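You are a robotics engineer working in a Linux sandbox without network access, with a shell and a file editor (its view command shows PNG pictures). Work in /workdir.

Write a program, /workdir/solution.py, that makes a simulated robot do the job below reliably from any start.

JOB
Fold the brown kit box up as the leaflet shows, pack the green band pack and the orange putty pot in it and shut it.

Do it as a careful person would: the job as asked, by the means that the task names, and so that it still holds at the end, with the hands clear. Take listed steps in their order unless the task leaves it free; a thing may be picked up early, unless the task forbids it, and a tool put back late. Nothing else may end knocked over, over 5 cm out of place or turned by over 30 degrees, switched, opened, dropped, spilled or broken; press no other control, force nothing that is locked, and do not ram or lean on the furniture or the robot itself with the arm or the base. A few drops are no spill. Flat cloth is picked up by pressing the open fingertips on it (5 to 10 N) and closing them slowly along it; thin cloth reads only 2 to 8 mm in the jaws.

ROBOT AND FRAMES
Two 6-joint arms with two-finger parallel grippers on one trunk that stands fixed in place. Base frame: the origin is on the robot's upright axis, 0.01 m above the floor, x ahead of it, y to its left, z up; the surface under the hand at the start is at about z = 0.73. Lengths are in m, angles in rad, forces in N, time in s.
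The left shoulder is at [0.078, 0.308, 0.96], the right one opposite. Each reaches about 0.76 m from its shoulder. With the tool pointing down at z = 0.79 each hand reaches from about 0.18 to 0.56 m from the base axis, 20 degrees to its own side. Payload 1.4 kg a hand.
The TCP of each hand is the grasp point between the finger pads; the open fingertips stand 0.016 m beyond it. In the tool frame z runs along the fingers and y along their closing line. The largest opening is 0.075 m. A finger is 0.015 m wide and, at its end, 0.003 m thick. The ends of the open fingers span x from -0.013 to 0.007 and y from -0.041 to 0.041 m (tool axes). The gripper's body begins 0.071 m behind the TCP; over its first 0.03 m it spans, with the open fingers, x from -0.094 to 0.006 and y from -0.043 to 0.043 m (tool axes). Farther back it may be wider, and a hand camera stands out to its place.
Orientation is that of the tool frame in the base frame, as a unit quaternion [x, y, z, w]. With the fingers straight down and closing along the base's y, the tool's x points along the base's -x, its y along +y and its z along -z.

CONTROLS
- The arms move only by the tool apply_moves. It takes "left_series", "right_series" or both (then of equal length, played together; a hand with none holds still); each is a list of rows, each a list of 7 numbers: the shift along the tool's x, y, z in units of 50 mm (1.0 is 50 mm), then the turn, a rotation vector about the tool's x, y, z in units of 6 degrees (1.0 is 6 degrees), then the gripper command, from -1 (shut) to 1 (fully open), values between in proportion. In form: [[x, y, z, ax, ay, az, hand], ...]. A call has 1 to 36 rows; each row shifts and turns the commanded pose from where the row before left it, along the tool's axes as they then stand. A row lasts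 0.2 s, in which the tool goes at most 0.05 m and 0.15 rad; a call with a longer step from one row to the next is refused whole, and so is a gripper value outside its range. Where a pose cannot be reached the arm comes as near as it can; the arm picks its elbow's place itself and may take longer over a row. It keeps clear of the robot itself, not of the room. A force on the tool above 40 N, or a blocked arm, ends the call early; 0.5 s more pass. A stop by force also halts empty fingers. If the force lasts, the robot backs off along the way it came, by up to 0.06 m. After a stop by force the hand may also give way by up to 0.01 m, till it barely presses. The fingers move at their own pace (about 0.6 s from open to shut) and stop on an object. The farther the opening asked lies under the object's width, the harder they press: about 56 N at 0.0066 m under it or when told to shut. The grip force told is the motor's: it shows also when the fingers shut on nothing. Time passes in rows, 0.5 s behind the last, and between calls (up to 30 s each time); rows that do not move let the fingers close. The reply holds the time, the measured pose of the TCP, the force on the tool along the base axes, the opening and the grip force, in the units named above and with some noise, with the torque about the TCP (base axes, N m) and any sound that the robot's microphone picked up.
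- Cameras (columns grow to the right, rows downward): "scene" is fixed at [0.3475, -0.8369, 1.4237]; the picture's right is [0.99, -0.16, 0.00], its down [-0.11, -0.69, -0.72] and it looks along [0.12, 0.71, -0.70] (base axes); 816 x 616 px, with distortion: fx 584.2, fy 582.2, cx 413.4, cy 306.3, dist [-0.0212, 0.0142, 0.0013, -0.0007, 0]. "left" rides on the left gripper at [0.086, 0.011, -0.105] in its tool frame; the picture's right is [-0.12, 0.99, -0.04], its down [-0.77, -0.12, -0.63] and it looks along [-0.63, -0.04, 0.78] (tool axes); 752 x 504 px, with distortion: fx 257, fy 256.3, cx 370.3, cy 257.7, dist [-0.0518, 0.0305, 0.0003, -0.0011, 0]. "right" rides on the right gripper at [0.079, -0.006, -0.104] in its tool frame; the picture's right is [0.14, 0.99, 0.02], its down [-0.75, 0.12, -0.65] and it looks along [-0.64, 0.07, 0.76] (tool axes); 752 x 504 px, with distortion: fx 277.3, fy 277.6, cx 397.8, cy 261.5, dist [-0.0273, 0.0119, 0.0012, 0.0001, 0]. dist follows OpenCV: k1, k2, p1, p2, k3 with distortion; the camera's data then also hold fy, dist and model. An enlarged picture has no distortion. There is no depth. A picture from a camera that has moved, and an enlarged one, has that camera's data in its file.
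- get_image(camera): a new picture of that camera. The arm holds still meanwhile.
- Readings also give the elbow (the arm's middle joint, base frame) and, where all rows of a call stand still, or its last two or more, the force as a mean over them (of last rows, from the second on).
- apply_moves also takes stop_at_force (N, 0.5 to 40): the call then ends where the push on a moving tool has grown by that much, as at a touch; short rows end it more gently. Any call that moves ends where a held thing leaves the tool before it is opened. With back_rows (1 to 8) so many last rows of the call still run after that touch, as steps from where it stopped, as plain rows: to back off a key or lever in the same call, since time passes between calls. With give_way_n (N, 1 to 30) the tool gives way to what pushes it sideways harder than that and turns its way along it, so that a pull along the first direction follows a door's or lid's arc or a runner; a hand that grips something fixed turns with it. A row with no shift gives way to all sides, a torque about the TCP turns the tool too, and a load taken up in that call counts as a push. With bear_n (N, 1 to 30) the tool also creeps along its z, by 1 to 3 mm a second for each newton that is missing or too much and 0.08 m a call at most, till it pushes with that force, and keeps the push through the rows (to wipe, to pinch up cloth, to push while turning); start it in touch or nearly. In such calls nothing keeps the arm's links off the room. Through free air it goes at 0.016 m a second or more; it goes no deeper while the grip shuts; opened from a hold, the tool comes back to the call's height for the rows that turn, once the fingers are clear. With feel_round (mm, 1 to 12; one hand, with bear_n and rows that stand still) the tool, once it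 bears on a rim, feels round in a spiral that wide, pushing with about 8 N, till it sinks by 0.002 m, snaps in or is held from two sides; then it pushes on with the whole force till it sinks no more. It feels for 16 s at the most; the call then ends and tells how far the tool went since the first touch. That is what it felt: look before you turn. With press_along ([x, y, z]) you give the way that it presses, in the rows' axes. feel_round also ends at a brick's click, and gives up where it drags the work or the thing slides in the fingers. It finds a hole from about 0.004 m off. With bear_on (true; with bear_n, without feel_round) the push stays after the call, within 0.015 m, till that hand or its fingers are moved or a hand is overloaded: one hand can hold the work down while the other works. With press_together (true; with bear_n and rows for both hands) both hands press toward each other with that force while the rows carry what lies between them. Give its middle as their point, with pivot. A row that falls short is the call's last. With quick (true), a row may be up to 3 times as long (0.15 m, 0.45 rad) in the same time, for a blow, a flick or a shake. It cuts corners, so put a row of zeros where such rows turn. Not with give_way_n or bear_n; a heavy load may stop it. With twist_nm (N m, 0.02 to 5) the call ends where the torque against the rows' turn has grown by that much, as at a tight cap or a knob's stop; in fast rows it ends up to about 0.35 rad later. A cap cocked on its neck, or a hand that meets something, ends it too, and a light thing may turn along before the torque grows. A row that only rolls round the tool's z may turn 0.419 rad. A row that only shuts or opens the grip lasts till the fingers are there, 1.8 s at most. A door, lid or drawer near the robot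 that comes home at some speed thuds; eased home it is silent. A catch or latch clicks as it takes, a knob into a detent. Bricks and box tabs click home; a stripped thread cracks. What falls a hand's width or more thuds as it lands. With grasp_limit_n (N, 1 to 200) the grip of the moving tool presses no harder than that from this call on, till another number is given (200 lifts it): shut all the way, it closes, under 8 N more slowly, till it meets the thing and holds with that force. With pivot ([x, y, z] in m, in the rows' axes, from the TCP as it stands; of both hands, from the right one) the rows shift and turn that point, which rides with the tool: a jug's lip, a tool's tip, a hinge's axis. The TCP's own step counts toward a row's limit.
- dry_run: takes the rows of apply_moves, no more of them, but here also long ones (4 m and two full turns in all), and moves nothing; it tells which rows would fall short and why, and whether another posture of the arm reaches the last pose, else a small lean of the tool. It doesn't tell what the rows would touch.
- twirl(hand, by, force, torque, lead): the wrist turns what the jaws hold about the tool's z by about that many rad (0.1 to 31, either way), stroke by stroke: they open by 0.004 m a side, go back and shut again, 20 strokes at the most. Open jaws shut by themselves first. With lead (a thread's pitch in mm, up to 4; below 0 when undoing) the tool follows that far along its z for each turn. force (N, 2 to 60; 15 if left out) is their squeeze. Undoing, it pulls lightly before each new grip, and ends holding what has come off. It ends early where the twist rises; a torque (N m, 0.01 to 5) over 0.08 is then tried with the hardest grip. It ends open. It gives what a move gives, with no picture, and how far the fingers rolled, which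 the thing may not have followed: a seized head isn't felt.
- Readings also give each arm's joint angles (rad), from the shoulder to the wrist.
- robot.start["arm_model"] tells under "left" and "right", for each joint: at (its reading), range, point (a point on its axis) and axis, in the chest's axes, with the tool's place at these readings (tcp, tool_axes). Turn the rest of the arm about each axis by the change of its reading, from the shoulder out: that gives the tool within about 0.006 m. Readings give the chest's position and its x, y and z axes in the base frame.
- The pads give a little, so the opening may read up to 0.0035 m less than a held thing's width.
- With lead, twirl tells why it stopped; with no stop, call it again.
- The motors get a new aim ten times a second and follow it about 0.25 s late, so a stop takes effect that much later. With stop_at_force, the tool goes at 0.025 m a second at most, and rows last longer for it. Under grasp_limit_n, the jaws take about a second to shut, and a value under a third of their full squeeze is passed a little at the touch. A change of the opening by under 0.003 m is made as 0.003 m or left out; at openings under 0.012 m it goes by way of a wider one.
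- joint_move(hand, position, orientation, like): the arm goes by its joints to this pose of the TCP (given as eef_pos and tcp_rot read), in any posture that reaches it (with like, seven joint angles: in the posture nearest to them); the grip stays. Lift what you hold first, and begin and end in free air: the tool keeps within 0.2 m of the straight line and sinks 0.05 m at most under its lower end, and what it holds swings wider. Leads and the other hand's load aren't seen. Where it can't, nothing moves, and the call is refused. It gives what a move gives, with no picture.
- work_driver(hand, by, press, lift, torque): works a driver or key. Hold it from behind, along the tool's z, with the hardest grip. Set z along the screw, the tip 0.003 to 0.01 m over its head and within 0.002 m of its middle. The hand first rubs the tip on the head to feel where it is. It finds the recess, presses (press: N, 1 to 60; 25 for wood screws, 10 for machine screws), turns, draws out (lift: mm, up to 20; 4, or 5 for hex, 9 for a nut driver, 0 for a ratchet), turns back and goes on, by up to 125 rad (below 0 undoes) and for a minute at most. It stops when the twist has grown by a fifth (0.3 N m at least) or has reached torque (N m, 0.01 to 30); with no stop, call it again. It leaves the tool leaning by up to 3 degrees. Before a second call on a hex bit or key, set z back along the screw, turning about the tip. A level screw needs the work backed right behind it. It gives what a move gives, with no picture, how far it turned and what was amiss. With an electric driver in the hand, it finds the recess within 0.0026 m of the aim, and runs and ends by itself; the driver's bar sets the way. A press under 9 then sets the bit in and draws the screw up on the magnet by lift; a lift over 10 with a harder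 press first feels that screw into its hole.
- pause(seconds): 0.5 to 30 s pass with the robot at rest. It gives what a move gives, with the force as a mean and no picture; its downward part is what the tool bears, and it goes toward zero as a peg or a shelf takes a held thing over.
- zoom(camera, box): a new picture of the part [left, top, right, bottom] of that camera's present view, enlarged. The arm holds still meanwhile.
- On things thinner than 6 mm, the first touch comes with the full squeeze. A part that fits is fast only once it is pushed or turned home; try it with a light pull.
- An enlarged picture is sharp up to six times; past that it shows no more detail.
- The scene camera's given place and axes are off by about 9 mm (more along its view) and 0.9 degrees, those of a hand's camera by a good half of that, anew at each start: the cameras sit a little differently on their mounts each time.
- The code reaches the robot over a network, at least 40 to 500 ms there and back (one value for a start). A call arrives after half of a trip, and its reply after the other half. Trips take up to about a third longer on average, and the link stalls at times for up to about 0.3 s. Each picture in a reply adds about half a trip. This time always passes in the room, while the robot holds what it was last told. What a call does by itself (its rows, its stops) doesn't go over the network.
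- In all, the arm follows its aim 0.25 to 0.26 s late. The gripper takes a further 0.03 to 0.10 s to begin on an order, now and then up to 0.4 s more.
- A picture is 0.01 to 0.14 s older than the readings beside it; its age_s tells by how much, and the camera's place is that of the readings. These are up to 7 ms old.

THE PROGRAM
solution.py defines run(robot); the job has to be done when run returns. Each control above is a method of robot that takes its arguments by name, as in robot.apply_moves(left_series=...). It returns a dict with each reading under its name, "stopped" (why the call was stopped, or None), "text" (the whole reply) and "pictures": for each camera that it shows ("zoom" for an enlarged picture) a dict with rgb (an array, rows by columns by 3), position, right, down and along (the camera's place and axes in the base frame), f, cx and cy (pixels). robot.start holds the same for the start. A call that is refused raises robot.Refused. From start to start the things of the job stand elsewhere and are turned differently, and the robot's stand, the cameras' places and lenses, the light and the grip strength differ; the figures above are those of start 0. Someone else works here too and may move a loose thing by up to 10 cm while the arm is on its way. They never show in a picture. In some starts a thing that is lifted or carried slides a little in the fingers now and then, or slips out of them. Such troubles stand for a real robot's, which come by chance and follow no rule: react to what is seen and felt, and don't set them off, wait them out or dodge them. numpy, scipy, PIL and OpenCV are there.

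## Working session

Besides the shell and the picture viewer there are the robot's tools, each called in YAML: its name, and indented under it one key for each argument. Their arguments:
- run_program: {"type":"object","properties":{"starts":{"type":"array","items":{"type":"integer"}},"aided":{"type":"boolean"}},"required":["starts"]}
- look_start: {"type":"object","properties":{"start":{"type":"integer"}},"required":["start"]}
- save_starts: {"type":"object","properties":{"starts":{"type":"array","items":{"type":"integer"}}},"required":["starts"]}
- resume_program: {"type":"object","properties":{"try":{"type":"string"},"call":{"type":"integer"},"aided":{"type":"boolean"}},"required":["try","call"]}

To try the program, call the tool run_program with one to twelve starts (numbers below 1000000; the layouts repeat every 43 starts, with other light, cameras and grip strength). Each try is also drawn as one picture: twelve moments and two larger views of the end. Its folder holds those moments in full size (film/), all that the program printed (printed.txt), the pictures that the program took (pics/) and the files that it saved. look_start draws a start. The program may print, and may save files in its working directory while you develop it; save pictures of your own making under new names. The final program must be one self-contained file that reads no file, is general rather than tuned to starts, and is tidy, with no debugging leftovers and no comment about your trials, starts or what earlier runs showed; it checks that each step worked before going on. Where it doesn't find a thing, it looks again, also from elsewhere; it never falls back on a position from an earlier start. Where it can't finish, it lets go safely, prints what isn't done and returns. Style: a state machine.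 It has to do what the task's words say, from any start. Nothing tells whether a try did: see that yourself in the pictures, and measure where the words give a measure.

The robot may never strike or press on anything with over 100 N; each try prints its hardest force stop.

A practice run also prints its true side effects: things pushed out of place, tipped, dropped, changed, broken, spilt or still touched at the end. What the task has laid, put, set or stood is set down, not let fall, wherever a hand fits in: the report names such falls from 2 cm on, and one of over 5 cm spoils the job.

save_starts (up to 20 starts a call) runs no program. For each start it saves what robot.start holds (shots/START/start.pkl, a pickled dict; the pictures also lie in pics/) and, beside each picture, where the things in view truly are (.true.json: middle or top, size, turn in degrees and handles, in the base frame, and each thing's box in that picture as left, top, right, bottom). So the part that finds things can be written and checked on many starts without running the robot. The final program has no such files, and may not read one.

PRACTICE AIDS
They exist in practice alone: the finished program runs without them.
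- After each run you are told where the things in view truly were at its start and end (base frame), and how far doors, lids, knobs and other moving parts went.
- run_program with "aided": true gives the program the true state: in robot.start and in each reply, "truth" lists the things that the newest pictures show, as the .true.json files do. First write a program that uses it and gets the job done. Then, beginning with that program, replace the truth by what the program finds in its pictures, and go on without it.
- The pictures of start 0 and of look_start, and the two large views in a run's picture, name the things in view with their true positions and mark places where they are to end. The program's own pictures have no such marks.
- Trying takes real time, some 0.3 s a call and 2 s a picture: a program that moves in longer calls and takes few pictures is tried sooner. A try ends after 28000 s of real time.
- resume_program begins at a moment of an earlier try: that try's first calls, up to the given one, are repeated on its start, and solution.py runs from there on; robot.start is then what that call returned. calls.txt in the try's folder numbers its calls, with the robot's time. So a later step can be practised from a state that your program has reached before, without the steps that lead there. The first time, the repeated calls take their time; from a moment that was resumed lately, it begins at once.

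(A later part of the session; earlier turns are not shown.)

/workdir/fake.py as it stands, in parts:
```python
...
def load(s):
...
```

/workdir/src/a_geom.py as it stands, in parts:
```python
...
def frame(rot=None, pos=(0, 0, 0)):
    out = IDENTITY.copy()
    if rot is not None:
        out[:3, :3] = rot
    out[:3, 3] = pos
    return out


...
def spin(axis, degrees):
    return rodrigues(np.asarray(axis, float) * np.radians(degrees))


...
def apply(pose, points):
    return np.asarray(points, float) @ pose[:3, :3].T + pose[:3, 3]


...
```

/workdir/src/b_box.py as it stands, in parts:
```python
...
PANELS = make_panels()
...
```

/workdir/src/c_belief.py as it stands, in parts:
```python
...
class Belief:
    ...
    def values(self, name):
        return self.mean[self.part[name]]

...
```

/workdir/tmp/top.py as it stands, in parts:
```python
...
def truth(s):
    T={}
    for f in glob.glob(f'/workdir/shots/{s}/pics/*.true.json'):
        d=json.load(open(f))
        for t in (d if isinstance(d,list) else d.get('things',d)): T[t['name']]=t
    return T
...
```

```bash
cd /workdir; cat src/h_skills.py; cat fake.py mk L ed.py tmp/off.py
```

```text
# ----------------------------------------------------------------------------
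# Handling card
# ----------------------------------------------------------------------------

PITCH = (-38, 38)
SIGNS = (1, -1)
PRISE_FORCE = 9.0
ELASTIC = 11.5


def off_line(stroke, hold):
    """The cost of the turning moment that a stroke's first push has about the holding fingers."""
    return abs((hold.spot - stroke.base.spot(0, stroke.along)) @ stroke.base.axis) * 0.025 * stroke.pushes


class Hands(Rig):
    """The ways in which the robot handles the box."""

    keep = 0.64

    def families(self, kind, given, choices, bounds, boxes=None):
        """The families of plans of a kind: one for each combination of the choices."""
        boxes = [self.belief.box] if boxes is None else boxes

        @functools.lru_cache
        def spaces(hand, touching):
            return [self.space(hand, touching, True, box) for box in boxes]

        def stands(plan):
            return ((space, *stand) for space in spaces(plan.hand, plan.touching) for stand in plan.stands(space.box))

        return [(functools.partial(kind, *given, *choice), bounds, stands) for choice in itertools.product(*choices)]

    def holds(self, area, force, folds):
        """The ways to hold the box down within an area, given in mm, among them the present hold."""
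        area, found = np.array(area) * MM, []
        for hand in HANDS:
            way = area.mean(1) - apply(inverse(self.belief.box), SHOULDER[hand])[:2]
            bearing = np.degrees(np.arctan2(way[1], way[0]))
            lean = -unit(way) * np.interp(np.linalg.norm(way), (0.42, 0.65), (0, 30))
            bounds = [*area, (bearing - 120, bearing + 120), *((mid - 35, mid + 35) for mid in lean)]
            found += self.families(Hold, (hand, force, folds), [], bounds)
        if self.hold and (np.abs(self.hold.spot[:2] - area.mean(1)) < np.ptp(area, axis=1) / 2 + MM).all():
            self.hold.cost, self.hold.force, self.hold.folds = 0, force, folds
            found += self.families(lambda: self.hold, (), [], [])
        return found

    def home_in(self, hand, place):
        """Brings a hand to a place that is given relative to the box, and looks till it is there."""
        for _ in range(3):
            pose, gap = place(self.belief.box)
            self.travel(hand, pose, gap)
            self.look(hand)
            if np.linalg.norm(apply(place(self.belief.box)[0], TIP) - apply(pose, TIP)) < 6 * MM:
                return
        raise Trouble("the hand does not find its place over the box")

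    def take_places(self, strokes, area, force, folds=()):
        """Chooses a stroke, holds the box down for it and brings the other hand over its start."""
        stroke, hold = roomiest(strokes, self.holds(area, force, folds), off_line)
        if hold is not self.hold:
            self.lift_off()
            self.hold_down(hold)
        self.home_in(stroke.hand, stroke.hover)
        return stroke

    def hold_down(self, hold):
        hand = hold.hand
        self.park(OTHER[hand])
        self.home_in(hand, hold.hover)
        self.land(hand, self.belief.box @ hold.local)
        self.felt_height(hand, hold.tip, hold.height)
        self.hold, hold.pose = hold, self.belief.box @ hold.local
        self.move(hand, [self.brace(0 * Z)], 0.01)
        self.where(hand)
        self.belief.loosen_box(3 * MM, 1)

    def brace(self, push):
        """The holding hand's command against a push that is given in the box's frame."""
        hold = self.hold
        force = -0.7 * self.belief.box[:3, :3] @ (push * [1, 1, 0]) - hold.force * Z
        return pressing(hold.hand, hold.pose, force, hold.tip)

    def lift_off(self):
        if self.hold:
            hand, gap, self.hold = self.hold.hand, self.hold.gap, None
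            self.move(hand, [self.pose(hand), gap, gap, shifted(self.pose(hand), 0.04 * Z)], 0.015)
            self.belief.loosen_box(4 * MM, 1.5)

    def lower(self, stroke):
        """Brings the fingers down beside the card."""
        hand, box = stroke.hand, self.belief.box
        trim = self.settle(hand, stroke.hover(box)[0])
        self.move(hand, [shifted(stroke.hover(box, up)[0], trim) for up in (0.03, 0)], 0.015, stop_at_force=GUARD)
        if self.lag(hand)[2] > 6 * MM:
            raise Trouble("the fingers came down on the card")

    def work(self, stroke, stages, step=0.012):
        """Runs a stroke through these angles and forces, with the holding hand bracing against it."""
        box, rows = self.belief.box, []
        for angle, force in stages:
            rows.append({stroke.hand: stroke.command(box, angle, force),
                         self.hold.hand: self.brace(stroke.station(angle)[3] * force)})
        self.move_together(rows, step)

    def drive(self, stroke, angle, goal, force):
        """Takes a stroke on to the goal, pushing harder as long as the finger falls behind."""
        hand, most = stroke.hand, 2.5 * force + 1
        for _ in range(int((goal - angle) / 6) + 6):
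            aim = min(angle + 16, goal)
            self.work(stroke, [((angle + aim) / 2, force), (aim, force)])
            angle, miss = stroke.progress(self.belief.box, self.pose(hand), self.gap(hand), aim)
            log('drive', round(aim), round(angle), round(force, 1), round(miss * 1000))
            if VERB: ang(self,hand)
            if angle > goal - 3 or miss > 0.4 * stroke.radius:
                break
            force = np.clip(force + 150 * stroke.radius * np.radians(aim - angle), 0, most)
        return angle, force

    def ease_off(self, stroke, angle, force, rest):
        """Lets the crease set, follows the card back to where it rests, and lifts the hand."""
        self.call("pause", seconds=4)
        self.where(stroke.hand);ang(self,stroke.hand)
        self.work(stroke, [(angle + (rest - angle) * share, min(force, 3) * (1 - share))
                           for share in np.linspace(0.1, 1, 7)], 0.02)
        self.move(stroke.hand, [stroke.clear(self.belief.box, rest, 10 * MM, up) for up in (0, stroke.lift)], 0.02)
        self.belief.loosen_box(4 * MM, 2)

    def pushes(self, kind, stages, hinges, keys, depth=0.0):
        panel = PANELS[hinges[-1]]
        edge = [(p - panel.hinge) @ panel.axis for p in panel.outline
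                if (p - panel.hinge) @ panel.outward > panel.length - MM]
        along = (-0.015, 0.015) if hinges == FRONT else (min(edge) + 18 * MM, max(edge) - 18 * MM)
        return self.families(kind, (stages, hinges, keys, depth), [HANDS, SIGNS], [PITCH, along, (0.055 if hinges == LID else AJAR, OPEN)])

    def prise(self, hinges, keys, spots, force=PRISE_FORCE, peak=42):
        stages = [(angle, force) for angle in np.linspace(0, peak, 7)]
        stroke = self.take_places(self.pushes(Prise, stages[::6], hinges, keys), spots, 18 if hinges == LID else 24)
        hand, belief = stroke.hand, self.belief
        self.land(hand, stroke.hover(belief.box, 0)[0])
        tip = stroke.tip(stroke.gap)
        self.felt_height(hand, tip, -HALF_CARD)
        rows, inward = [], -stroke.base.outward
        for back, push in ((7 * MM, 0), (-PLAY, 3), (-PLAY, force + 1)):
            pose = stroke.clear(belief.box, 0, back)[0]
            rows.append({hand: pressing(hand, pose, belief.box[:3, :3] @ (push * inward - 3.5 * Z), tip),
                         OTHER[hand]: self.brace(push * inward)})
        self.move_together(rows, 0.01)
        self.where(hand)
        self.work(stroke, stages[1:], 0.025)
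        self.ease_off(stroke, *stages[-1], peak * 0.36)
        for name, angle in stroke.angles(peak * 0.36).items():
            belief.expect(name, angle, 6)
        self.look(hand)

    def push(self, hinges, keys, spots, peak, force=7.5):
        belief = self.belief
        start = sum(belief.angles[name] for name in hinges)
        panel = PANELS[hinges[-1]]
        depth = apply(panel_frame(hinges[-1], belief.angles), panel.spot(panel.length))[2] - 2 * MM
        stages = [(start, force), (max(start, 90), 4), (peak, 4)]
        stroke = self.take_places(self.pushes(Push, stages, hinges, keys, depth), spots, 24)
        self.lower(stroke)
        if start < 60:
            self.work(stroke, [(angle, np.interp(angle, (25, 60), (force, force * 0.6)))
                               for angle in np.linspace(start, 60, 8)])
        self.where(stroke.hand);ang(self,stroke.hand)
        angle, force = self.drive(stroke, max(start, 60), peak, force * 0.45)
        rests = {name: max(value - ELASTIC, 0) * self.keep for name, value in stroke.angles(angle).items()}
        self.ease_off(stroke, angle, force, sum(rests.values()))
        for name, value in rests.items():
            belief.expect(name, value, 8)
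        self.look(stroke.hand)

    def tuck(self, ear, spots, peak):
        belief, side = self.belief, PANELS[ear].parent
        start = belief.angles[ear]
        stages = [(start, 1), (max(start, 45), 2), (95, 1.5), (peak, 1.5)]
        strokes = self.families(Tuck, (stages, ear, belief.angles[side]), [HANDS], [(-30, 25), (-9, -2), (-20, 30)])
        stroke = self.take_places(strokes, spots, 18)
        self.lower(stroke)
        if start < 50:
            self.work(stroke, [(angle, 1.5) for angle in np.linspace(start, 50, 8)], 0.012)
        self.where(stroke.hand);ang(self,stroke.hand)
        angle, force = self.drive(stroke, max(start, 50), peak, 1.2)
        rest = (angle - ELASTIC) * self.keep
        self.ease_off(stroke, angle, force, rest)
        belief.expect(ear, rest, 8)
        belief.expect(side, belief.angles[side], 4)
        self.look(stroke.hand)

    def roll(self, spots):
        """Rolls the inner wall over the ears, and keeps it there till its tabs have clicked."""
        belief = self.belief
        clasp, chock = roomiest(
            self.families(Clasp, ("left",), [SIGNS], [(-20, 20), (-0.025, 0.025)]),
            self.families(Chock, ("right", 15), [], [(-0.065, 0.065), (-180, 180), (-35, 35), (-45, -10)]), lambda *_: 0)
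        now = [belief.angles[name] for name in FRONT]
        keys, start = [now, (74, 40, 15), (84, 48, 20), (88, 50, 42), (88, 45, 82), (90, 55, 125)], sum(now)
        given = [(start, 1), (150, 3), (185, 3), (270, 0)], keys, clasp.hand, clasp.flip, clasp.pitch, clasp.along
        stroke = self.take_places(self.families(Roll, given, [], [(-16, -8)]), spots, 18)
        hand, box = stroke.hand, belief.box
        self.lower(stroke)
        self.work(stroke, [(angle, np.interp(angle, (start, 150), (1, 3))) for angle in np.linspace(start, 150, 9)])
        self.where(hand);ang(self,hand)
        for most in (14, 18, 22, 25):
            angle, force = 150, 4
            while angle < 240 and force < most:
                aim = angle + 12
                self.work(stroke, [(aim, force)], 0.008)
                angle, miss = stroke.progress(box, shifted(self.pose(hand), 0.35 * MM * force * Z), self.gap(hand), aim)
                log('drive', aim, angle, round(force, 1), round(miss * 1000))
                force = max(force + 0.3 * (aim - angle - 3), 1)
            ang(self, hand)
            if angle >= 240:
                break
            self.work(stroke, [(angle, 3), (170, 1), (155, 0), (155, 0)], 0.008)
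            self.where(hand);ang(self,hand)
        for name, value in ROLLED.items():
            belief.expect(name, value, 2)
        self.move_together([{hand: (clasp.pose(box), 0.012), OTHER[hand]: self.brace(0 * Z)}], 0.008, grasp_limit_n=16)
        self.move(hand, [SHUT, SHUT])
        self.where(hand);ang(self,hand)
        self.clinch(clasp, chock)

    def bear_down(self, hand, pose, forces):
        self.move(hand, [pressing(hand, shifted(pose, -0.2 * MM * force * Z), -force * Z) for force in forces], 0.008)

    def clinch(self, clasp, chock):
        """One hand keeps the foot of the inner wall in while the other presses the tabs into their slots."""
        belief, hand, other = self.belief, clasp.hand, chock.hand
        self.lift_off()
        self.home_in(other, chock.hover)
        self.land(other, belief.box @ chock.local)
        onward = belief.box[:3, 1]
        seat = shifted(belief.box @ chock.local, (chock.slack + PLAY) * onward)
        seating = [pressing(other, seat, 3 * onward - down * Z, chock.tip) for down in (2, 2, chock.force)]
        self.move(other, seating, 0.006)
        self.move(hand, [0.03, 0.03, clasp.pose(belief.box, 0.055)], 0.02, grasp_limit_n=200)
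        belief.loosen_box(4 * MM, 2)
        press, _ = roomiest(self.families(Press, (hand, 27), [], [(-0.05, 0.05), (-180, 180), (-30, 30), (-10, 35)]),
                            self.families(lambda: chock, (), [], []), lambda *_: 0)
        self.home_in(hand, press.hover)
        pose = belief.box @ press.local
        pose = shifted(pose, self.settle(hand, shifted(pose, 9 * MM * Z)))
        self.heard = ""
        for _ in range(4):
            self.bear_down(hand, pose, (3, 12, 20, press.force))
            ang(self, hand)
            eased = self.pose(other)
            self.move(other, [eased, shifted(eased, 6 * MM * Z - 8 * MM * onward)], 0.005)
            if "click" in self.heard:
                break
            self.bear_down(hand, pose, (8,))
            self.move(other, seating, 0.006)
        self.move(hand, [pose, press.hover(belief.box)], 0.012)
        self.move(other, [shifted(chock.hover(belief.box)[0], -5 * MM * onward)], 0.012)
        for name in (*FRONT, *FRONT_EARS, "near", "far"):
            belief.expect(name, 89.5, 0.5)
        belief.loosen_box(5 * MM, 2)
        self.look(hand)

    def pokes(self, keys, hand, gap=SHUT):
        return self.families(Poke, (keys, gap, hand), [SIGNS], [PITCH, (-0.03, 0.03), (-0.7, 0.7)])

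    def follow(self, poke, first, last, step=0.015):
        self.move(poke.hand, [poke.command(self.belief.box, *stage) for stage in poke.leg(first, last)], step)

    def raise_back(self):
        """Swings the lid up from under its edge, slides down behind it and pushes the back wall upright."""
        belief = self.belief
        now = *_, flap = [belief.angles[name] for name in COVER]
        _, y, z = apply(panel_frame("lid", belief.angles), PANELS["flap"].hinge) / MM
        keys = [("floor", y - 32, -max(z - 18, 12), now, -28, 0), ("lid", 140, 17, now, -32, 1.5),
                ("lid", 134, 10, (4, 30, flap), -35, 1), ("lid", 131, 0, (14, 34, flap), -50, 0.6),
                ("lid", 131, 0, (19, 37, flap), -62, 0.4), ("lid", 30, 0, (22, 46, flap), -62, 0.5),
                ("lid", 8, 0, (55, 32, flap), -58, 1), ("back", 44, 0, (72, 28, flap), -50, 1.5),
                ("back", 44, 0, (91, 28, flap), -35, 2.5), ("back", 50, 0, (55, 25, flap), -55, 0),
                ("floor", -200, -65, (45, 22, flap), -45, 0)]
        poke, clamp = roomiest(self.pokes(keys, "right"), self.families(
            Clamp, ({"back": 91, "lid": 29}, "left"), [SIGNS], [PITCH, (-0.05, 0.05), (0, 30)]))
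        self.lift_off()
        self.home_in("left", clamp.hover)
        clamp.pose = shifted(belief.box @ clamp.local, self.settle("left", clamp.hover(belief.box)[0]))
        self.move("left", [clamp.pose, SHUT, SHUT], 0.012, grasp_limit_n=8)
        self.hold = clamp
        self.home_in("right", poke.hover)
        self.lower(poke)
        for k in range(8):
            self.follow(poke, k, k+1);fine(self,'right',*COVER)
        self.call("pause", seconds=4);fine(self,'right',*COVER)
        self.follow(poke, 8, 10)
        self.lift_off()
        belief.expect("back", 45, 10)
        belief.expect("lid", 22, 10)
        self.look("left")

    def shut_lid(self):
        """One hand brings the lid over and then backs the box; the other bends the flap in and presses the lid home."""
        belief = self.belief
        now = *_, flap = [belief.angles[name] for name in COVER]
        over, bent, entered = (90, 65, flap), (90, 65, 115), (90, 77, 106)
        back_keys = [("lid", 70, 25, now, -48, 0), ("lid", 70, 0, now, -48, 0.3), ("lid", 70, 0, (86, 44, flap), -36, 0.6),
                     ("lid", 70, 0, over, -33, 0.8), ("lid", 70, 0, entered, -28, 2.5),
                     ("lid", 70, 0, (90, 91, 90), -20, 6), ("lid", 70, 60, (90, 90, 90), -20, 0)]
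        front_keys = [("flap", 28, 15, over, 25, 0), ("flap", 28, 0, over, 25, 0.5), ("flap", 28, 0, bent, 30, 2),
                      ("flap", 23, 0, entered, 30, 2), ("flap", 15, 25, entered, 25, 0)]
        back, = roomiest(self.pokes(back_keys, "right", OPEN))
        front, = roomiest(self.pokes(front_keys, "left"))
        self.park("left")
        self.home_in("right", back.hover)
        self.follow(back, 0, 3)
        trim = 0 * Z
        for _ in range(3):
            for name, angle in zip(COVER, over):
                belief.expect(name, angle, 4)
            belief.loosen_box(6 * MM, 2)
            self.home_in("left", front.hover)
            short = sum(over[:2]) - belief.angles["back"] - belief.angles["lid"]
            if abs(short) < 2:
                break
            trim = trim - np.radians(short) * 0.06 * Z
            self.move("right", [shifted(back.command(belief.box, 3, 0.8)[0], trim)], 0.01)
        save(self)

        def backing(number, push):
            pose, _ = back.command(belief.box, *back.leg(number, number)[0])
            return pressing("right", shifted(pose, trim), 0.7 * push * belief.box[:3, 1])

        for k in (0,1,2):
            self.move_together([{"left": front.command(belief.box, number, force), "right": backing(max(number + 1, 3), force)}
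                                for number, force in front.leg(k, k+1)], 0.008)
            log((apply(inverse(belief.box)@self.pose('left'),TIP)-front.station(k+1)[0])*1000,(apply(inverse(belief.box)@self.pose('right'),back.tip(OPEN))-back.station(max(3,k+2))[0])*1000);fine(self,'left',*COVER)
        self.move_together([{"left": front.command(belief.box, 4, 0), "right": backing(4, 0)}], 0.008);fine(self,'left',*COVER)
        self.follow(back, 4, 5, 0.008);fine(self,'left',*COVER)
        self.follow(back, 5, 6, 0.01);fine(self,'left',*COVER)

    def pack(self, item, halves):
        turns, twists = ((-90, 90), (-90, 90)) if item.round else ((0, 0), (-8, 8))
        spots = ((36 * MM, 44 * MM), (-0.025, 0.025)) if item.round else ((28 * MM, 42 * MM), (-0.006, 0.006))
        carry, = roomiest(self.families(Carry, (item,), [HANDS, halves, (0, 180), (90, -90)],
                                        [turns, (-50, 50), (-10, 10), *spots, twists]))
        hand, belief = carry.hand, self.belief
        self.park(OTHER[hand])
        self.travel(hand, carry.taking(0.07), carry.wide)
        self.land(hand, carry.taking(0))
        self.move(hand, [carry.taking(3 * MM), SHUT, SHUT], 0.01, grasp_limit_n=12)
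        self.where(hand)
        self.move(hand, [carry.taking(0.07), carry.setting(belief.box, 0.075)], 0.025)
        self.look(hand)
        trim = self.settle(hand, carry.setting(belief.box, 0.07))
        self.move(hand, [shifted(carry.setting(belief.box, 2 * MM), trim)], 0.012)
        self.where(hand)
        self.move(hand, [carry.slack, carry.slack, shifted(carry.setting(belief.box, 0.07), trim)], 0.015)
        return carry.half

    def shift(self, walls, goal):
        """Slides the box to another place by one of its upright walls."""
        belief = self.belief
        self.lift_off()
        grip, = roomiest(self.families(Grip, (), [walls, HANDS, SIGNS], [PITCH, (-0.04, 0.04)], [belief.box, goal]))
        hand = grip.hand
        self.park(OTHER[hand])
        self.home_in(hand, grip.hover)
        box = belief.box
        self.move(hand, [grip.pose(box, 6 * MM, 0.04), grip.pose(box, 6 * MM), (grip.pose(box), SHUT), SHUT],
                  0.015, grasp_limit_n=30)
        self.where(hand)
        self.move(hand, [grip.pose(blend(box, goal, share), 0, 2 * MM) for share in np.linspace(0, 1, 6)]
                  + [grip.pose(goal), (grip.pose(goal, 6 * MM), AJAR), AJAR, grip.pose(goal, 6 * MM, 0.06)], 0.012)
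        belief.expect_box(*goal[:2, 3], np.degrees(rotvec(goal[:3, :3])[2]), 6 * MM, 3)
        self.look(hand, "scene")

    def viewpoint(self, hand, target, turn, sway, height):
        peer, = roomiest(self.families(Peer, (hand, target, turn, sway, height), [], [(-0.05, 0.15), (5, 38), (0, 0.08)]))
        return peer.pose

    def calibrate(self, hand):
        self.park(OTHER[hand])
        views = []
        for spot, turn, sway, height in (((0, 0, 0), 70, 15, 0.16), ((0.04, 0, 0), 0, 0, 0.19),
                                         ((0.06, 0.04, 0), -70, -15, 0.1)):
            self.travel(hand, self.viewpoint(hand, apply(self.belief.box, spot), turn, sway, height), OPEN)
            views.append(self.picture(hand))
        find_fingertips(self.belief, hand, views)
        for view in views:
            fit_box(self.belief, [view])
"""offline kinematic stand-in: python3 fake.py starts... (uses solution.py); no physics, no vision"""
import os;os.environ["OMP_NUM_THREADS"]=os.environ["OPENBLAS_NUM_THREADS"]="1"
import sys,pickle,glob,json,os,time
import numpy as np
from scipy.spatial.transform import Rotation as Ro
def load(s):
    os.makedirs(f'/workdir/tmp/fake{s}',exist_ok=True);os.chdir(f'/workdir/tmp/fake{s}')
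    G={'__name__':'sol'};exec(compile(open('/workdir/solution.py').read(),'/workdir/solution.py','exec'),G)
    st=pickle.load(open(f'/workdir/shots/{s}/start.pkl','rb'));T={}
    for f in glob.glob(f'/workdir/shots/{s}/pics/*.true.json'):
        d=json.load(open(f))
        for t in (d if isinstance(d,list) else d.get('things',d)): T[t['name']]=t
    st['truth']=list(T.values())
    class R:
        start=st;Refused=ValueError
        def __init__(s): s.r={k:v for k,v in st.items() if k!='truth'};s.r['text']='';s.r['stopped']=None;s.r['pictures']=dict(st['pictures'],zoom=st['pictures']['scene'])
        def apply_moves(s,**a):
            s.r=dict(s.r)
            for h in('left','right'):
                rows=a.get(h+'_series',[])
                for row in rows:
                    assert np.linalg.norm(row[:3])<=1.001 and np.linalg.norm(row[3:6])*6<=8.6,row
                    q=Ro.from_quat(s.r[h+'_tcp_rot']);s.r[h+'_eef_pos']=s.r[h+'_eef_pos']+q.apply(row[:3])*.05
                    s.r[h+'_tcp_rot']=(q*Ro.from_rotvec(np.radians(row[3:6])*6)).as_quat();s.r[h+'_finger_gap']=(row[6]+1)/2*.075
                    if (lambda q,st:st<-.004 or (q<G['JOINT_LOW']-.02).any() or (q>G['JOINT_HIGH']+.02).any())(*G['solve_joints'](h,G['frame'](Ro.from_quat(s.r[h+'_tcp_rot']).as_matrix(),s.r[h+'_eef_pos']))): G['log']('FAKE SHORT',h,G['solve_joints'](h,G['frame'](Ro.from_quat(s.r[h+'_tcp_rot']).as_matrix(),s.r[h+'_eef_pos'])))
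                if rows: n=len(rows)
            s.r['time_s']=round(s.r['time_s']+n*.2+1,1);return s.r
        def get_image(s,**a): return s.r
        zoom=pause=get_image
    G['fit_box']=lambda b,v,*a,**k:[(100,100)]*len(v);G['find_fingertips']=lambda *a:True;G['save']=lambda *a:0
    Rig=G['Rig'];Rig.picture=lambda s,n:s.scene
    Rig.land=lambda s,h,p,*a,**k:s.move(h,[p]);Rig.felt_height=lambda *a:0
    G['FAKE']=True
    if os.path.exists('/workdir/exp/fakehooks.py'): exec(compile(open('/workdir/exp/fakehooks.py').read(),'/workdir/exp/fakehooks.py','exec'),G)
    return G,R()
def one(s):
    G,r=load(s);t=time.time();G['run'](r);G['_log'].close()
    L=open('log.txt').read().split('\n')
    rooms=[l.split()[2:4] for l in L if ' roomiest ' in l]
    out=f"{s} cpu{time.time()-t:.0f} t{r.r['time_s']:.0f} n{G['_N'][0]} short{sum('FAKE SHORT' in l for l in L)} "+' '.join(f'{float(x):.0f}/{c}' for x,c in rooms[6:])
    if any('Traceback' in l for l in L): out+='\n   '+' > '.join(l.split(', ')[-1][3:]+':'+l.split(', ')[-2][5:] for l in L if l.startswith('  File'))+' '+[l for l in L if l.strip()][-1]
    return out+"".join("\n   "+l for l in L if " WHY " in l)
if __name__=='__main__':
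    from multiprocessing import Pool
    for o in Pool(2).imap(one,[int(a) for a in sys.argv[1:]] or range(20)): print(o,flush=True)
#!/bin/bash
cd /workdir; cat src/[a-z]_*.py exp/harness.py $1 > solution.py; echo "CK='$2'" >> solution.py; python3 -m py_compile solution.py
#!/usr/bin/env python3
"""compact log: ./L [rundir-prefix] [from-call] [to-call]"""
import sys,glob,re
a=sys.argv[1:]
d=sorted(glob.glob('/workdir/runs/'+(a[0] if a and a[0]!='.' else '')+'*'))[-1]
lo=int(a[1]) if len(a)>1 else 0;hi=int(a[2]) if len(a)>2 else 1e9
out=[];n=0
for l in open(d+'/log.txt').read().split('\n'):
    m=re.match(r'#(\d+) (.*)',l)
    if m: n=int(m[1])
    if not lo<=n<=hi or 'Peer' in l or re.search(r' felt -?[01]\.',l) or re.match(r'\s*[~^]+$',l) or l.startswith('    '): continue
    l=re.sub(r'\s+',' ',l).replace('[ ','[').replace(' ]',']').replace('. ',' ').replace('.]',']')
    if m and re.match(r't[\d.]+ ?(\w+=|$)',m[2]) and out: out[-1]+=' '+' '.join(m[2].split()[1:])
    elif m and m[2].startswith('drive') and out and ' drive' in out[-1]: out[-1]+=' |'+m[2][5:]
    elif l.startswith(' File'): out[-1]+=' >'+l.split(' in ')[-1]+':'+l.split('line ')[1].split(',')[0]
    else: out.append(l[:260])
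print(d);print('\n'.join(out))
def sub(f,a,b,n=1):
    p='/workdir/'+(f if '/' in f else __import__('glob').glob(f'/workdir/src/{f}_*.py')[0][9:]);s=open(p).read()
    assert s.count(a)>=1 and (n==0 or s.count(a)==n),(f,s.count(a),a[:60]);open(p,'w').write(s.replace(a,b))
def span(f,a,z,b):
    """replace from the start of a up to (not including) z"""
    p='/workdir/'+(f if '/' in f else __import__('glob').glob(f'/workdir/src/{f}_*.py')[0][9:]);s=open(p).read()
    assert s.count(a)==1,(f,s.count(a),a[:60]);i=s.index(a);j=s.index(z,i+1) if z else len(s);open(p,'w').write(s[:i]+b+s[j:])
"""python3 tmp/off.py ck 'code' : run code with g restored and moves faked"""
import os;os.environ["OMP_NUM_THREADS"]=os.environ["OPENBLAS_NUM_THREADS"]="1"
import sys;sys.path.insert(0,'/workdir');import fake
G,r=fake.load(int(sys.argv[1].split('start')[1].split('/')[0])%43);G['log']=lambda *a:print(*a);G['VERB']=0;G['fine']=G['ang']=lambda *a:0
g=G['g']=G['restore'](r,sys.argv[1]);G['b']=g.belief;r.r.update({k:v for k,v in g.reply.items() if k not in('pictures','truth')})
try: exec(sys.argv[2],G)
except G['Trouble'] as e: print('TROUBLE',e)
```

View /workdir/runs/070_start0/film.png

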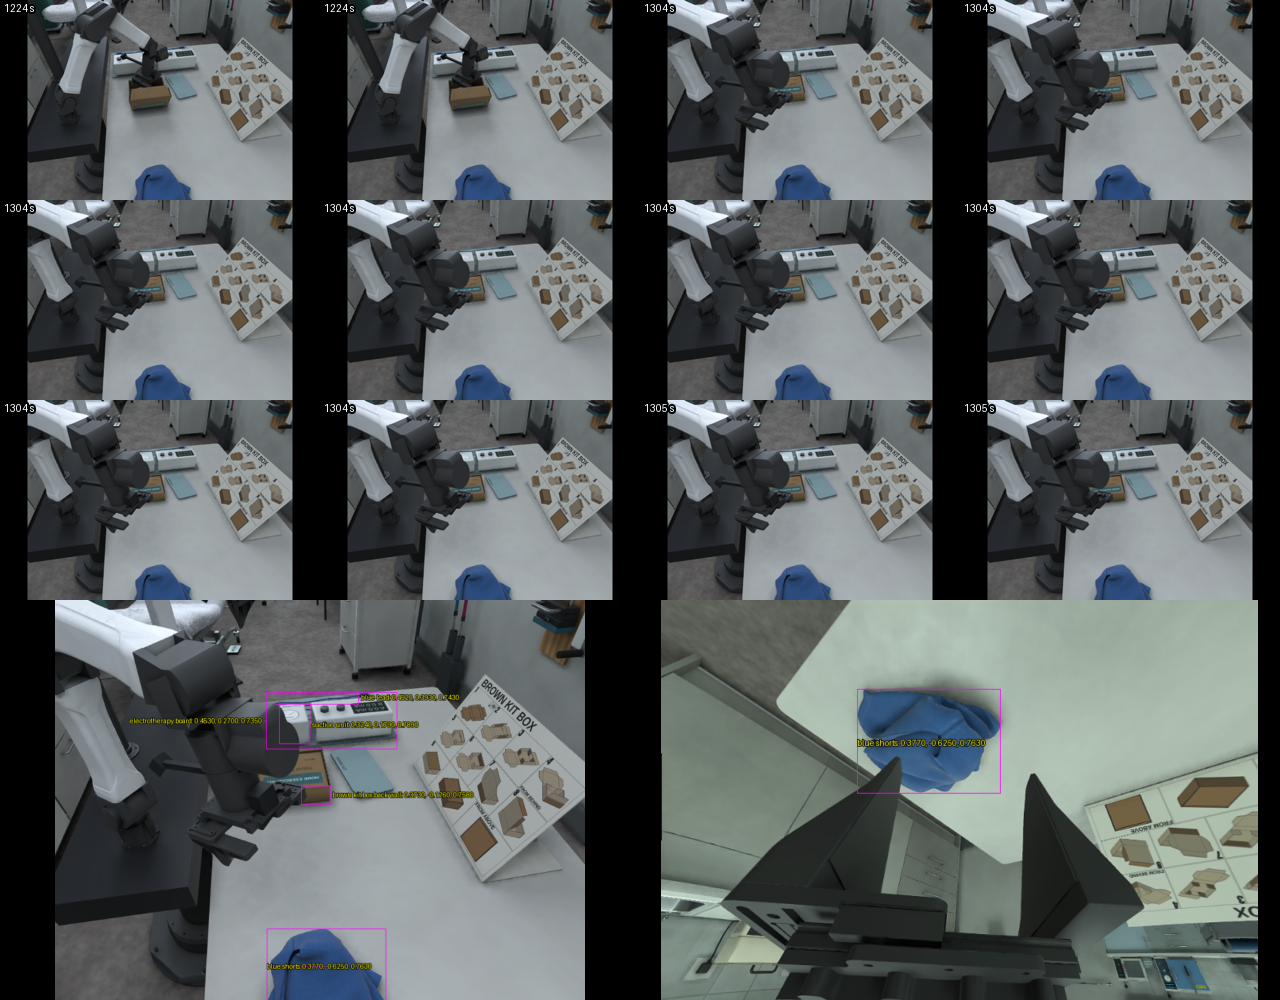

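```bash
cd /workdir; cat tmp/top.py; cat exp/e16.py exp/fakehooks.py dev.py; python3 - <<'E'
import sys;sys.path.insert(0,'tmp')
import json,glob
T={}
for f in glob.glob('shots/7/pics/*.true.json'):
    d=json.load(open(f))
    for t in (d if isinstance(d,list) else d.get('things',d)): T[t['name']]=t
for n,t in T.items():
    if 'kit box ' not in n: print(n,{k:v for k,v in t.items() if k in('centre','top','size','yaw')})
E
```

```text
import sys;sys.path.insert(0,'/workdir')
from dev import *
def truth(s):
    T={}
    for f in glob.glob(f'/workdir/shots/{s}/pics/*.true.json'):
        d=json.load(open(f))
        for t in (d if isinstance(d,list) else d.get('things',d)): T[t['name']]=t
    return T
if __name__=='__main__':
    ims=[]
    for s in range(20):
        st=pickle.load(open(f'/workdir/shots/{s}/start.pkl','rb'));T=truth(s);z=T['brown kit box']['centre'][2]
        v=View('scene',st['pictures']['scene'])
        P=np.stack(list(np.meshgrid(np.arange(.1,.85,.0025),np.arange(.5,-.75,-.0025))),-1);P=np.dstack([P,np.full(P.shape[:2],z)])
        im=sample(v.rgb,v.pixels(apply(inverse(v.read),P)))[...,::-1].copy()
        for x in(.2,.4,.6):
            for y in(-.6,-.4,-.2,0,.2): cv2.drawMarker(im,(int((x-.1)*400),int((.5-y)*400)),(0,0,255),0,7)
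        cv2.putText(im,str(s),(4,20),0,.7,(0,255,255),2);ims.append(im)
    tile(ims,7,270)
    for n,t in truth(0).items():
        if 'kit box' not in n and 'lead' not in n and 'plug' not in n: print(n,{k:v for k,v in t.items() if k in('centre','size','top','yaw')})
def main(robot):
    g=restore(robot,CK);g.park('left');h='right'
    def shot(tag):
        b0=copy.deepcopy(g.belief);v=g.picture(h);T=dict(_T);b=g.belief
        for k,s in zip(range(6),(.012,.012,.006,.03,.03,.03)): b.forget(k,b.mean[k],s)
        (m,t),=_fit(b,[v],10);rel=inverse(b.box)@b.camera(v)[0];g.belief=b0
        true=b0.box@rel@inverse(b0.mount[h]@twist(b0.values(h)));p=g.pose(h)
        log(tag,round(m/t,2),'q',np.degrees(solve_joints(h,g.read(h))[0]).round(0),'d',(apply(true,TIP)-apply(p,TIP))*1000,np.degrees(rotvec(true[:3,:3]@p[:3,:3].T)),'lag',g.lag(h)*1000,'M',np.array(g.reply[h+'_torque'])*10)
    P=lambda r,yaw,z=.07,lean=0:tip_pose(SHOULDER[h]*[1,1,0]+heading(25)*r+(g.table+z)*Z,attitude(yaw,205,lean))
    for yaw in(-75,25):
        g.travel(h,P(.3,yaw),.02)
        for r in(.3,.36,.42,.46,.48,.42,.36): g.move(h,[P(r-.04*(yaw>0),yaw)]);shot(f'y{yaw} r{r}')
    for lean in(10,20,10,0,-10,-20,-10,0): g.move(h,[P(.33,25,.07,lean)]);shot(f'lean{lean}')
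_gap=Rig.gap
Rig.gap=lambda s,h:max(_gap(s,h),.002)
import glob,pickle,sys,json,time,os
for f in sorted(glob.glob('/workdir/src/[a-z]_*.py')): exec(compile(open(f).read(),f,'exec'))
np.set_printoptions(precision=2,suppress=True,linewidth=200)
def dbg(view,scale=1):
    im=view.rgb[...,::-1].copy();sk,miss,top,met=view.debug
    for p,f,m in zip(sk.pixels,sk.free,met):
        cv2.circle(im,tuple(int(round(x*16)) for x in p),20,((0,255,0) if f else (255,255,0)) if m else ((0,0,255) if f else (255,0,255)),-1,cv2.LINE_AA,4)
    return im
def tile(ims,cols=3,w=600,out='/workdir/tmp/m.png'):
    h=max(int(i.shape[0]*w/i.shape[1]) for i in ims);rows=(len(ims)+cols-1)//cols;M=np.zeros((rows*h,cols*w,3),'u1')
    for k,i in enumerate(ims):
        i=cv2.resize(i,(w,int(i.shape[0]*w/i.shape[1])),interpolation=cv2.INTER_AREA);M[k//cols*h:k//cols*h+i.shape[0],k%cols*w:k%cols*w+w]=i
    cv2.imwrite(out,M)
def vset(d):
    v=View.__new__(View);d=dict(d);v.rgb=cv2.imdecode(d.pop('jpg'),1);v.hidden=cv2.imdecode(d.pop('hid'),0);v.__dict__.update(d);v.smooth=cv2.GaussianBlur(v.rgb.astype(np.float32),(0,0),0.8)+8;return v
def loadfit(f):
    d=pickle.load(open(f,'rb'));b=Belief.__new__(Belief);b.__dict__.update(d['belief']);return b,[vset(v) for v in d['views']],d
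brown kit box {'centre': [0.295, -0.149, 0.733], 'size': [0.183, 0.163, 0.003], 'yaw': 176.0}
green band pack {'centre': [0.514, 0.027, 0.751], 'size': [0.1, 0.046, 0.018], 'yaw': 102.0}
orange putty pot {'centre': [0.531, -0.071, 0.754], 'size': [0.056, 0.056, 0.024], 'yaw': 116.0}
red plug {'centre': [0.212, 0.418, 0.749], 'size': [0.014, 0.014, 0.048], 'yaw': -95.0}
black plug {'centre': [0.208, 0.387, 0.749], 'size': [0.014, 0.014, 0.048], 'yaw': 83.0}
blue plug {'centre': [0.215, 0.449, 0.749], 'size': [0.014, 0.014, 0.048], 'yaw': 83.0}
yellow plug {'centre': [0.205, 0.357, 0.749], 'size': [0.014, 0.014, 0.048], 'yaw': 83.0}
suction unit {'centre': [0.29, 0.227, 0.79], 'size': [0.24, 0.11, 0.097], 'yaw': 174.0}
green plug {'centre': [0.202, 0.326, 0.749], 'size': [0.014, 0.014, 0.048], 'yaw': 83.0}
red lead {'centre': [0.439, 0.393, 0.745]}
black lead {'centre': [0.436, 0.362, 0.745]}
```

```bash
cd /workdir; python3 tmp/top.py >/dev/null; python3 - <<'E'
import sys;sys.path.insert(0,'tmp')
from top import *
YI=[.103,.11,.12,.222,.085,.21,.125,.195,.14,.12,.125,.153,.175,.14,.085,.195,.13,.16,.18,.17]
for s in range(20):
    T=truth(s);t=T['brown kit box'];B=frame(spin(Z,t['yaw']-180),t['centre'])
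    P=np.vstack([apply(B,p.outline) for p in PANELS.values()])
    f=lambda n:('%4.0f %4.0f'%tuple(np.array(T[n]['centre'][:2])*1000) if n in T else '   -    -')
    print('%2d'%s,'box',f('brown kit box'),'%3.0f'%(t['yaw']%360-180),'x %3.0f..%3.0f y %4.0f..%3.0f'%tuple(np.r_[P[:,0].min(),P[:,0].max(),P[:,1].min(),P[:,1].max()]*1000),'yi %3.0f'%(YI[s]*1000),'shorts',f('blue shorts'),'band',f('green band pack'),T.get('green band pack',{}).get('yaw'),'pot',f('orange putty pot'))
E
```

```text
 0 box  387 -178  12 x 224..571 y -519.. 25 yi 103 shorts    -    - band  556   26 94.0 pot  591 -101
 1 box  369 -184  -2 x 223..515 y -519..  9 yi 110 shorts    -    - band  562   32 136.0 pot  577  -98
 2 box  436 -220  22 x 261..658 y -555..-12 yi 120 shorts    -    - band  610   29 -65.0 pot  621  -87
 3 box  425  -93 -30 x 179..607 y -417..114 yi 222 shorts    -    - band  636   85 -70.0 pot  671   -5
 4 box  430 -198  17 x 260..634 y -537..  8 yi  85 shorts    -    - band  607   10 -83.0 pot  640  -81
 5 box  433  -54  25 x 255..664 y -386..154 yi 210 shorts  452 -475 band  614  173 96.0 pot  596   72
 6 box  450 -130  -5 x 295..601 y -468.. 66 yi 125 shorts    -    - band  682    9 100.0 pot  656 -105
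 7 box  295 -149  -4 x 144..444 y -486.. 46 yi 195 shorts    -    - band  514   27 102.0 pot  531  -71
 8 box  279 -178 -14 x  87..445 y -518.. 27 yi 140 shorts    -    - band  519  -16 83.0 pot  520 -129
 9 box  403 -193   2 x 257..549 y -528.. -0 yi 120 shorts    -    - band  657   11 -90.0 pot  635 -112
10 box  431 -194  -5 x 276..582 y -532..  2 yi 125 shorts    -    - band  686   -3 -87.0 pot  675 -120
11 box  347  -80 -16 x 147..515 y -420..126 yi 153 shorts    -    - band  606   36 111.0 pot  574  -80
12 box  480  -78  28 x 300..721 y -405..129 yi 175 shorts  530 -546 band  686  110 -92.0 pot  701   10
13 box  397 -136 -35 x 137..583 y -450.. 68 yi 140 shorts    -    - band  637   40 -50.0 pot  635  -67
14 box  313 -180   2 x 167..459 y -515.. 13 yi  85 shorts    -    - band  550  -56 -134.0 pot  532 -176
15 box  433  -85  20 x 260..648 y -422..122 yi 195 shorts    -    - band  640   66 105.0 pot  646  -69
16 box  294 -101  -5 x 139..445 y -439.. 95 yi 130 shorts    -    - band  536   25 -74.0 pot  528  -76
17 box  291  -82 -20 x  76..464 y -419..125 yi 160 shorts    -    - band  578   37 -101.0 pot  548  -53
18 box  348  -77  -5 x 193..499 y -415..119 yi 180 shorts    -    - band  558   99 -78.0 pot  540  -30
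19 box  326  -54   5 x 175..481 y -392..142 yi 170 shorts    -    - band  555  123 -98.0 pot  537   20
```

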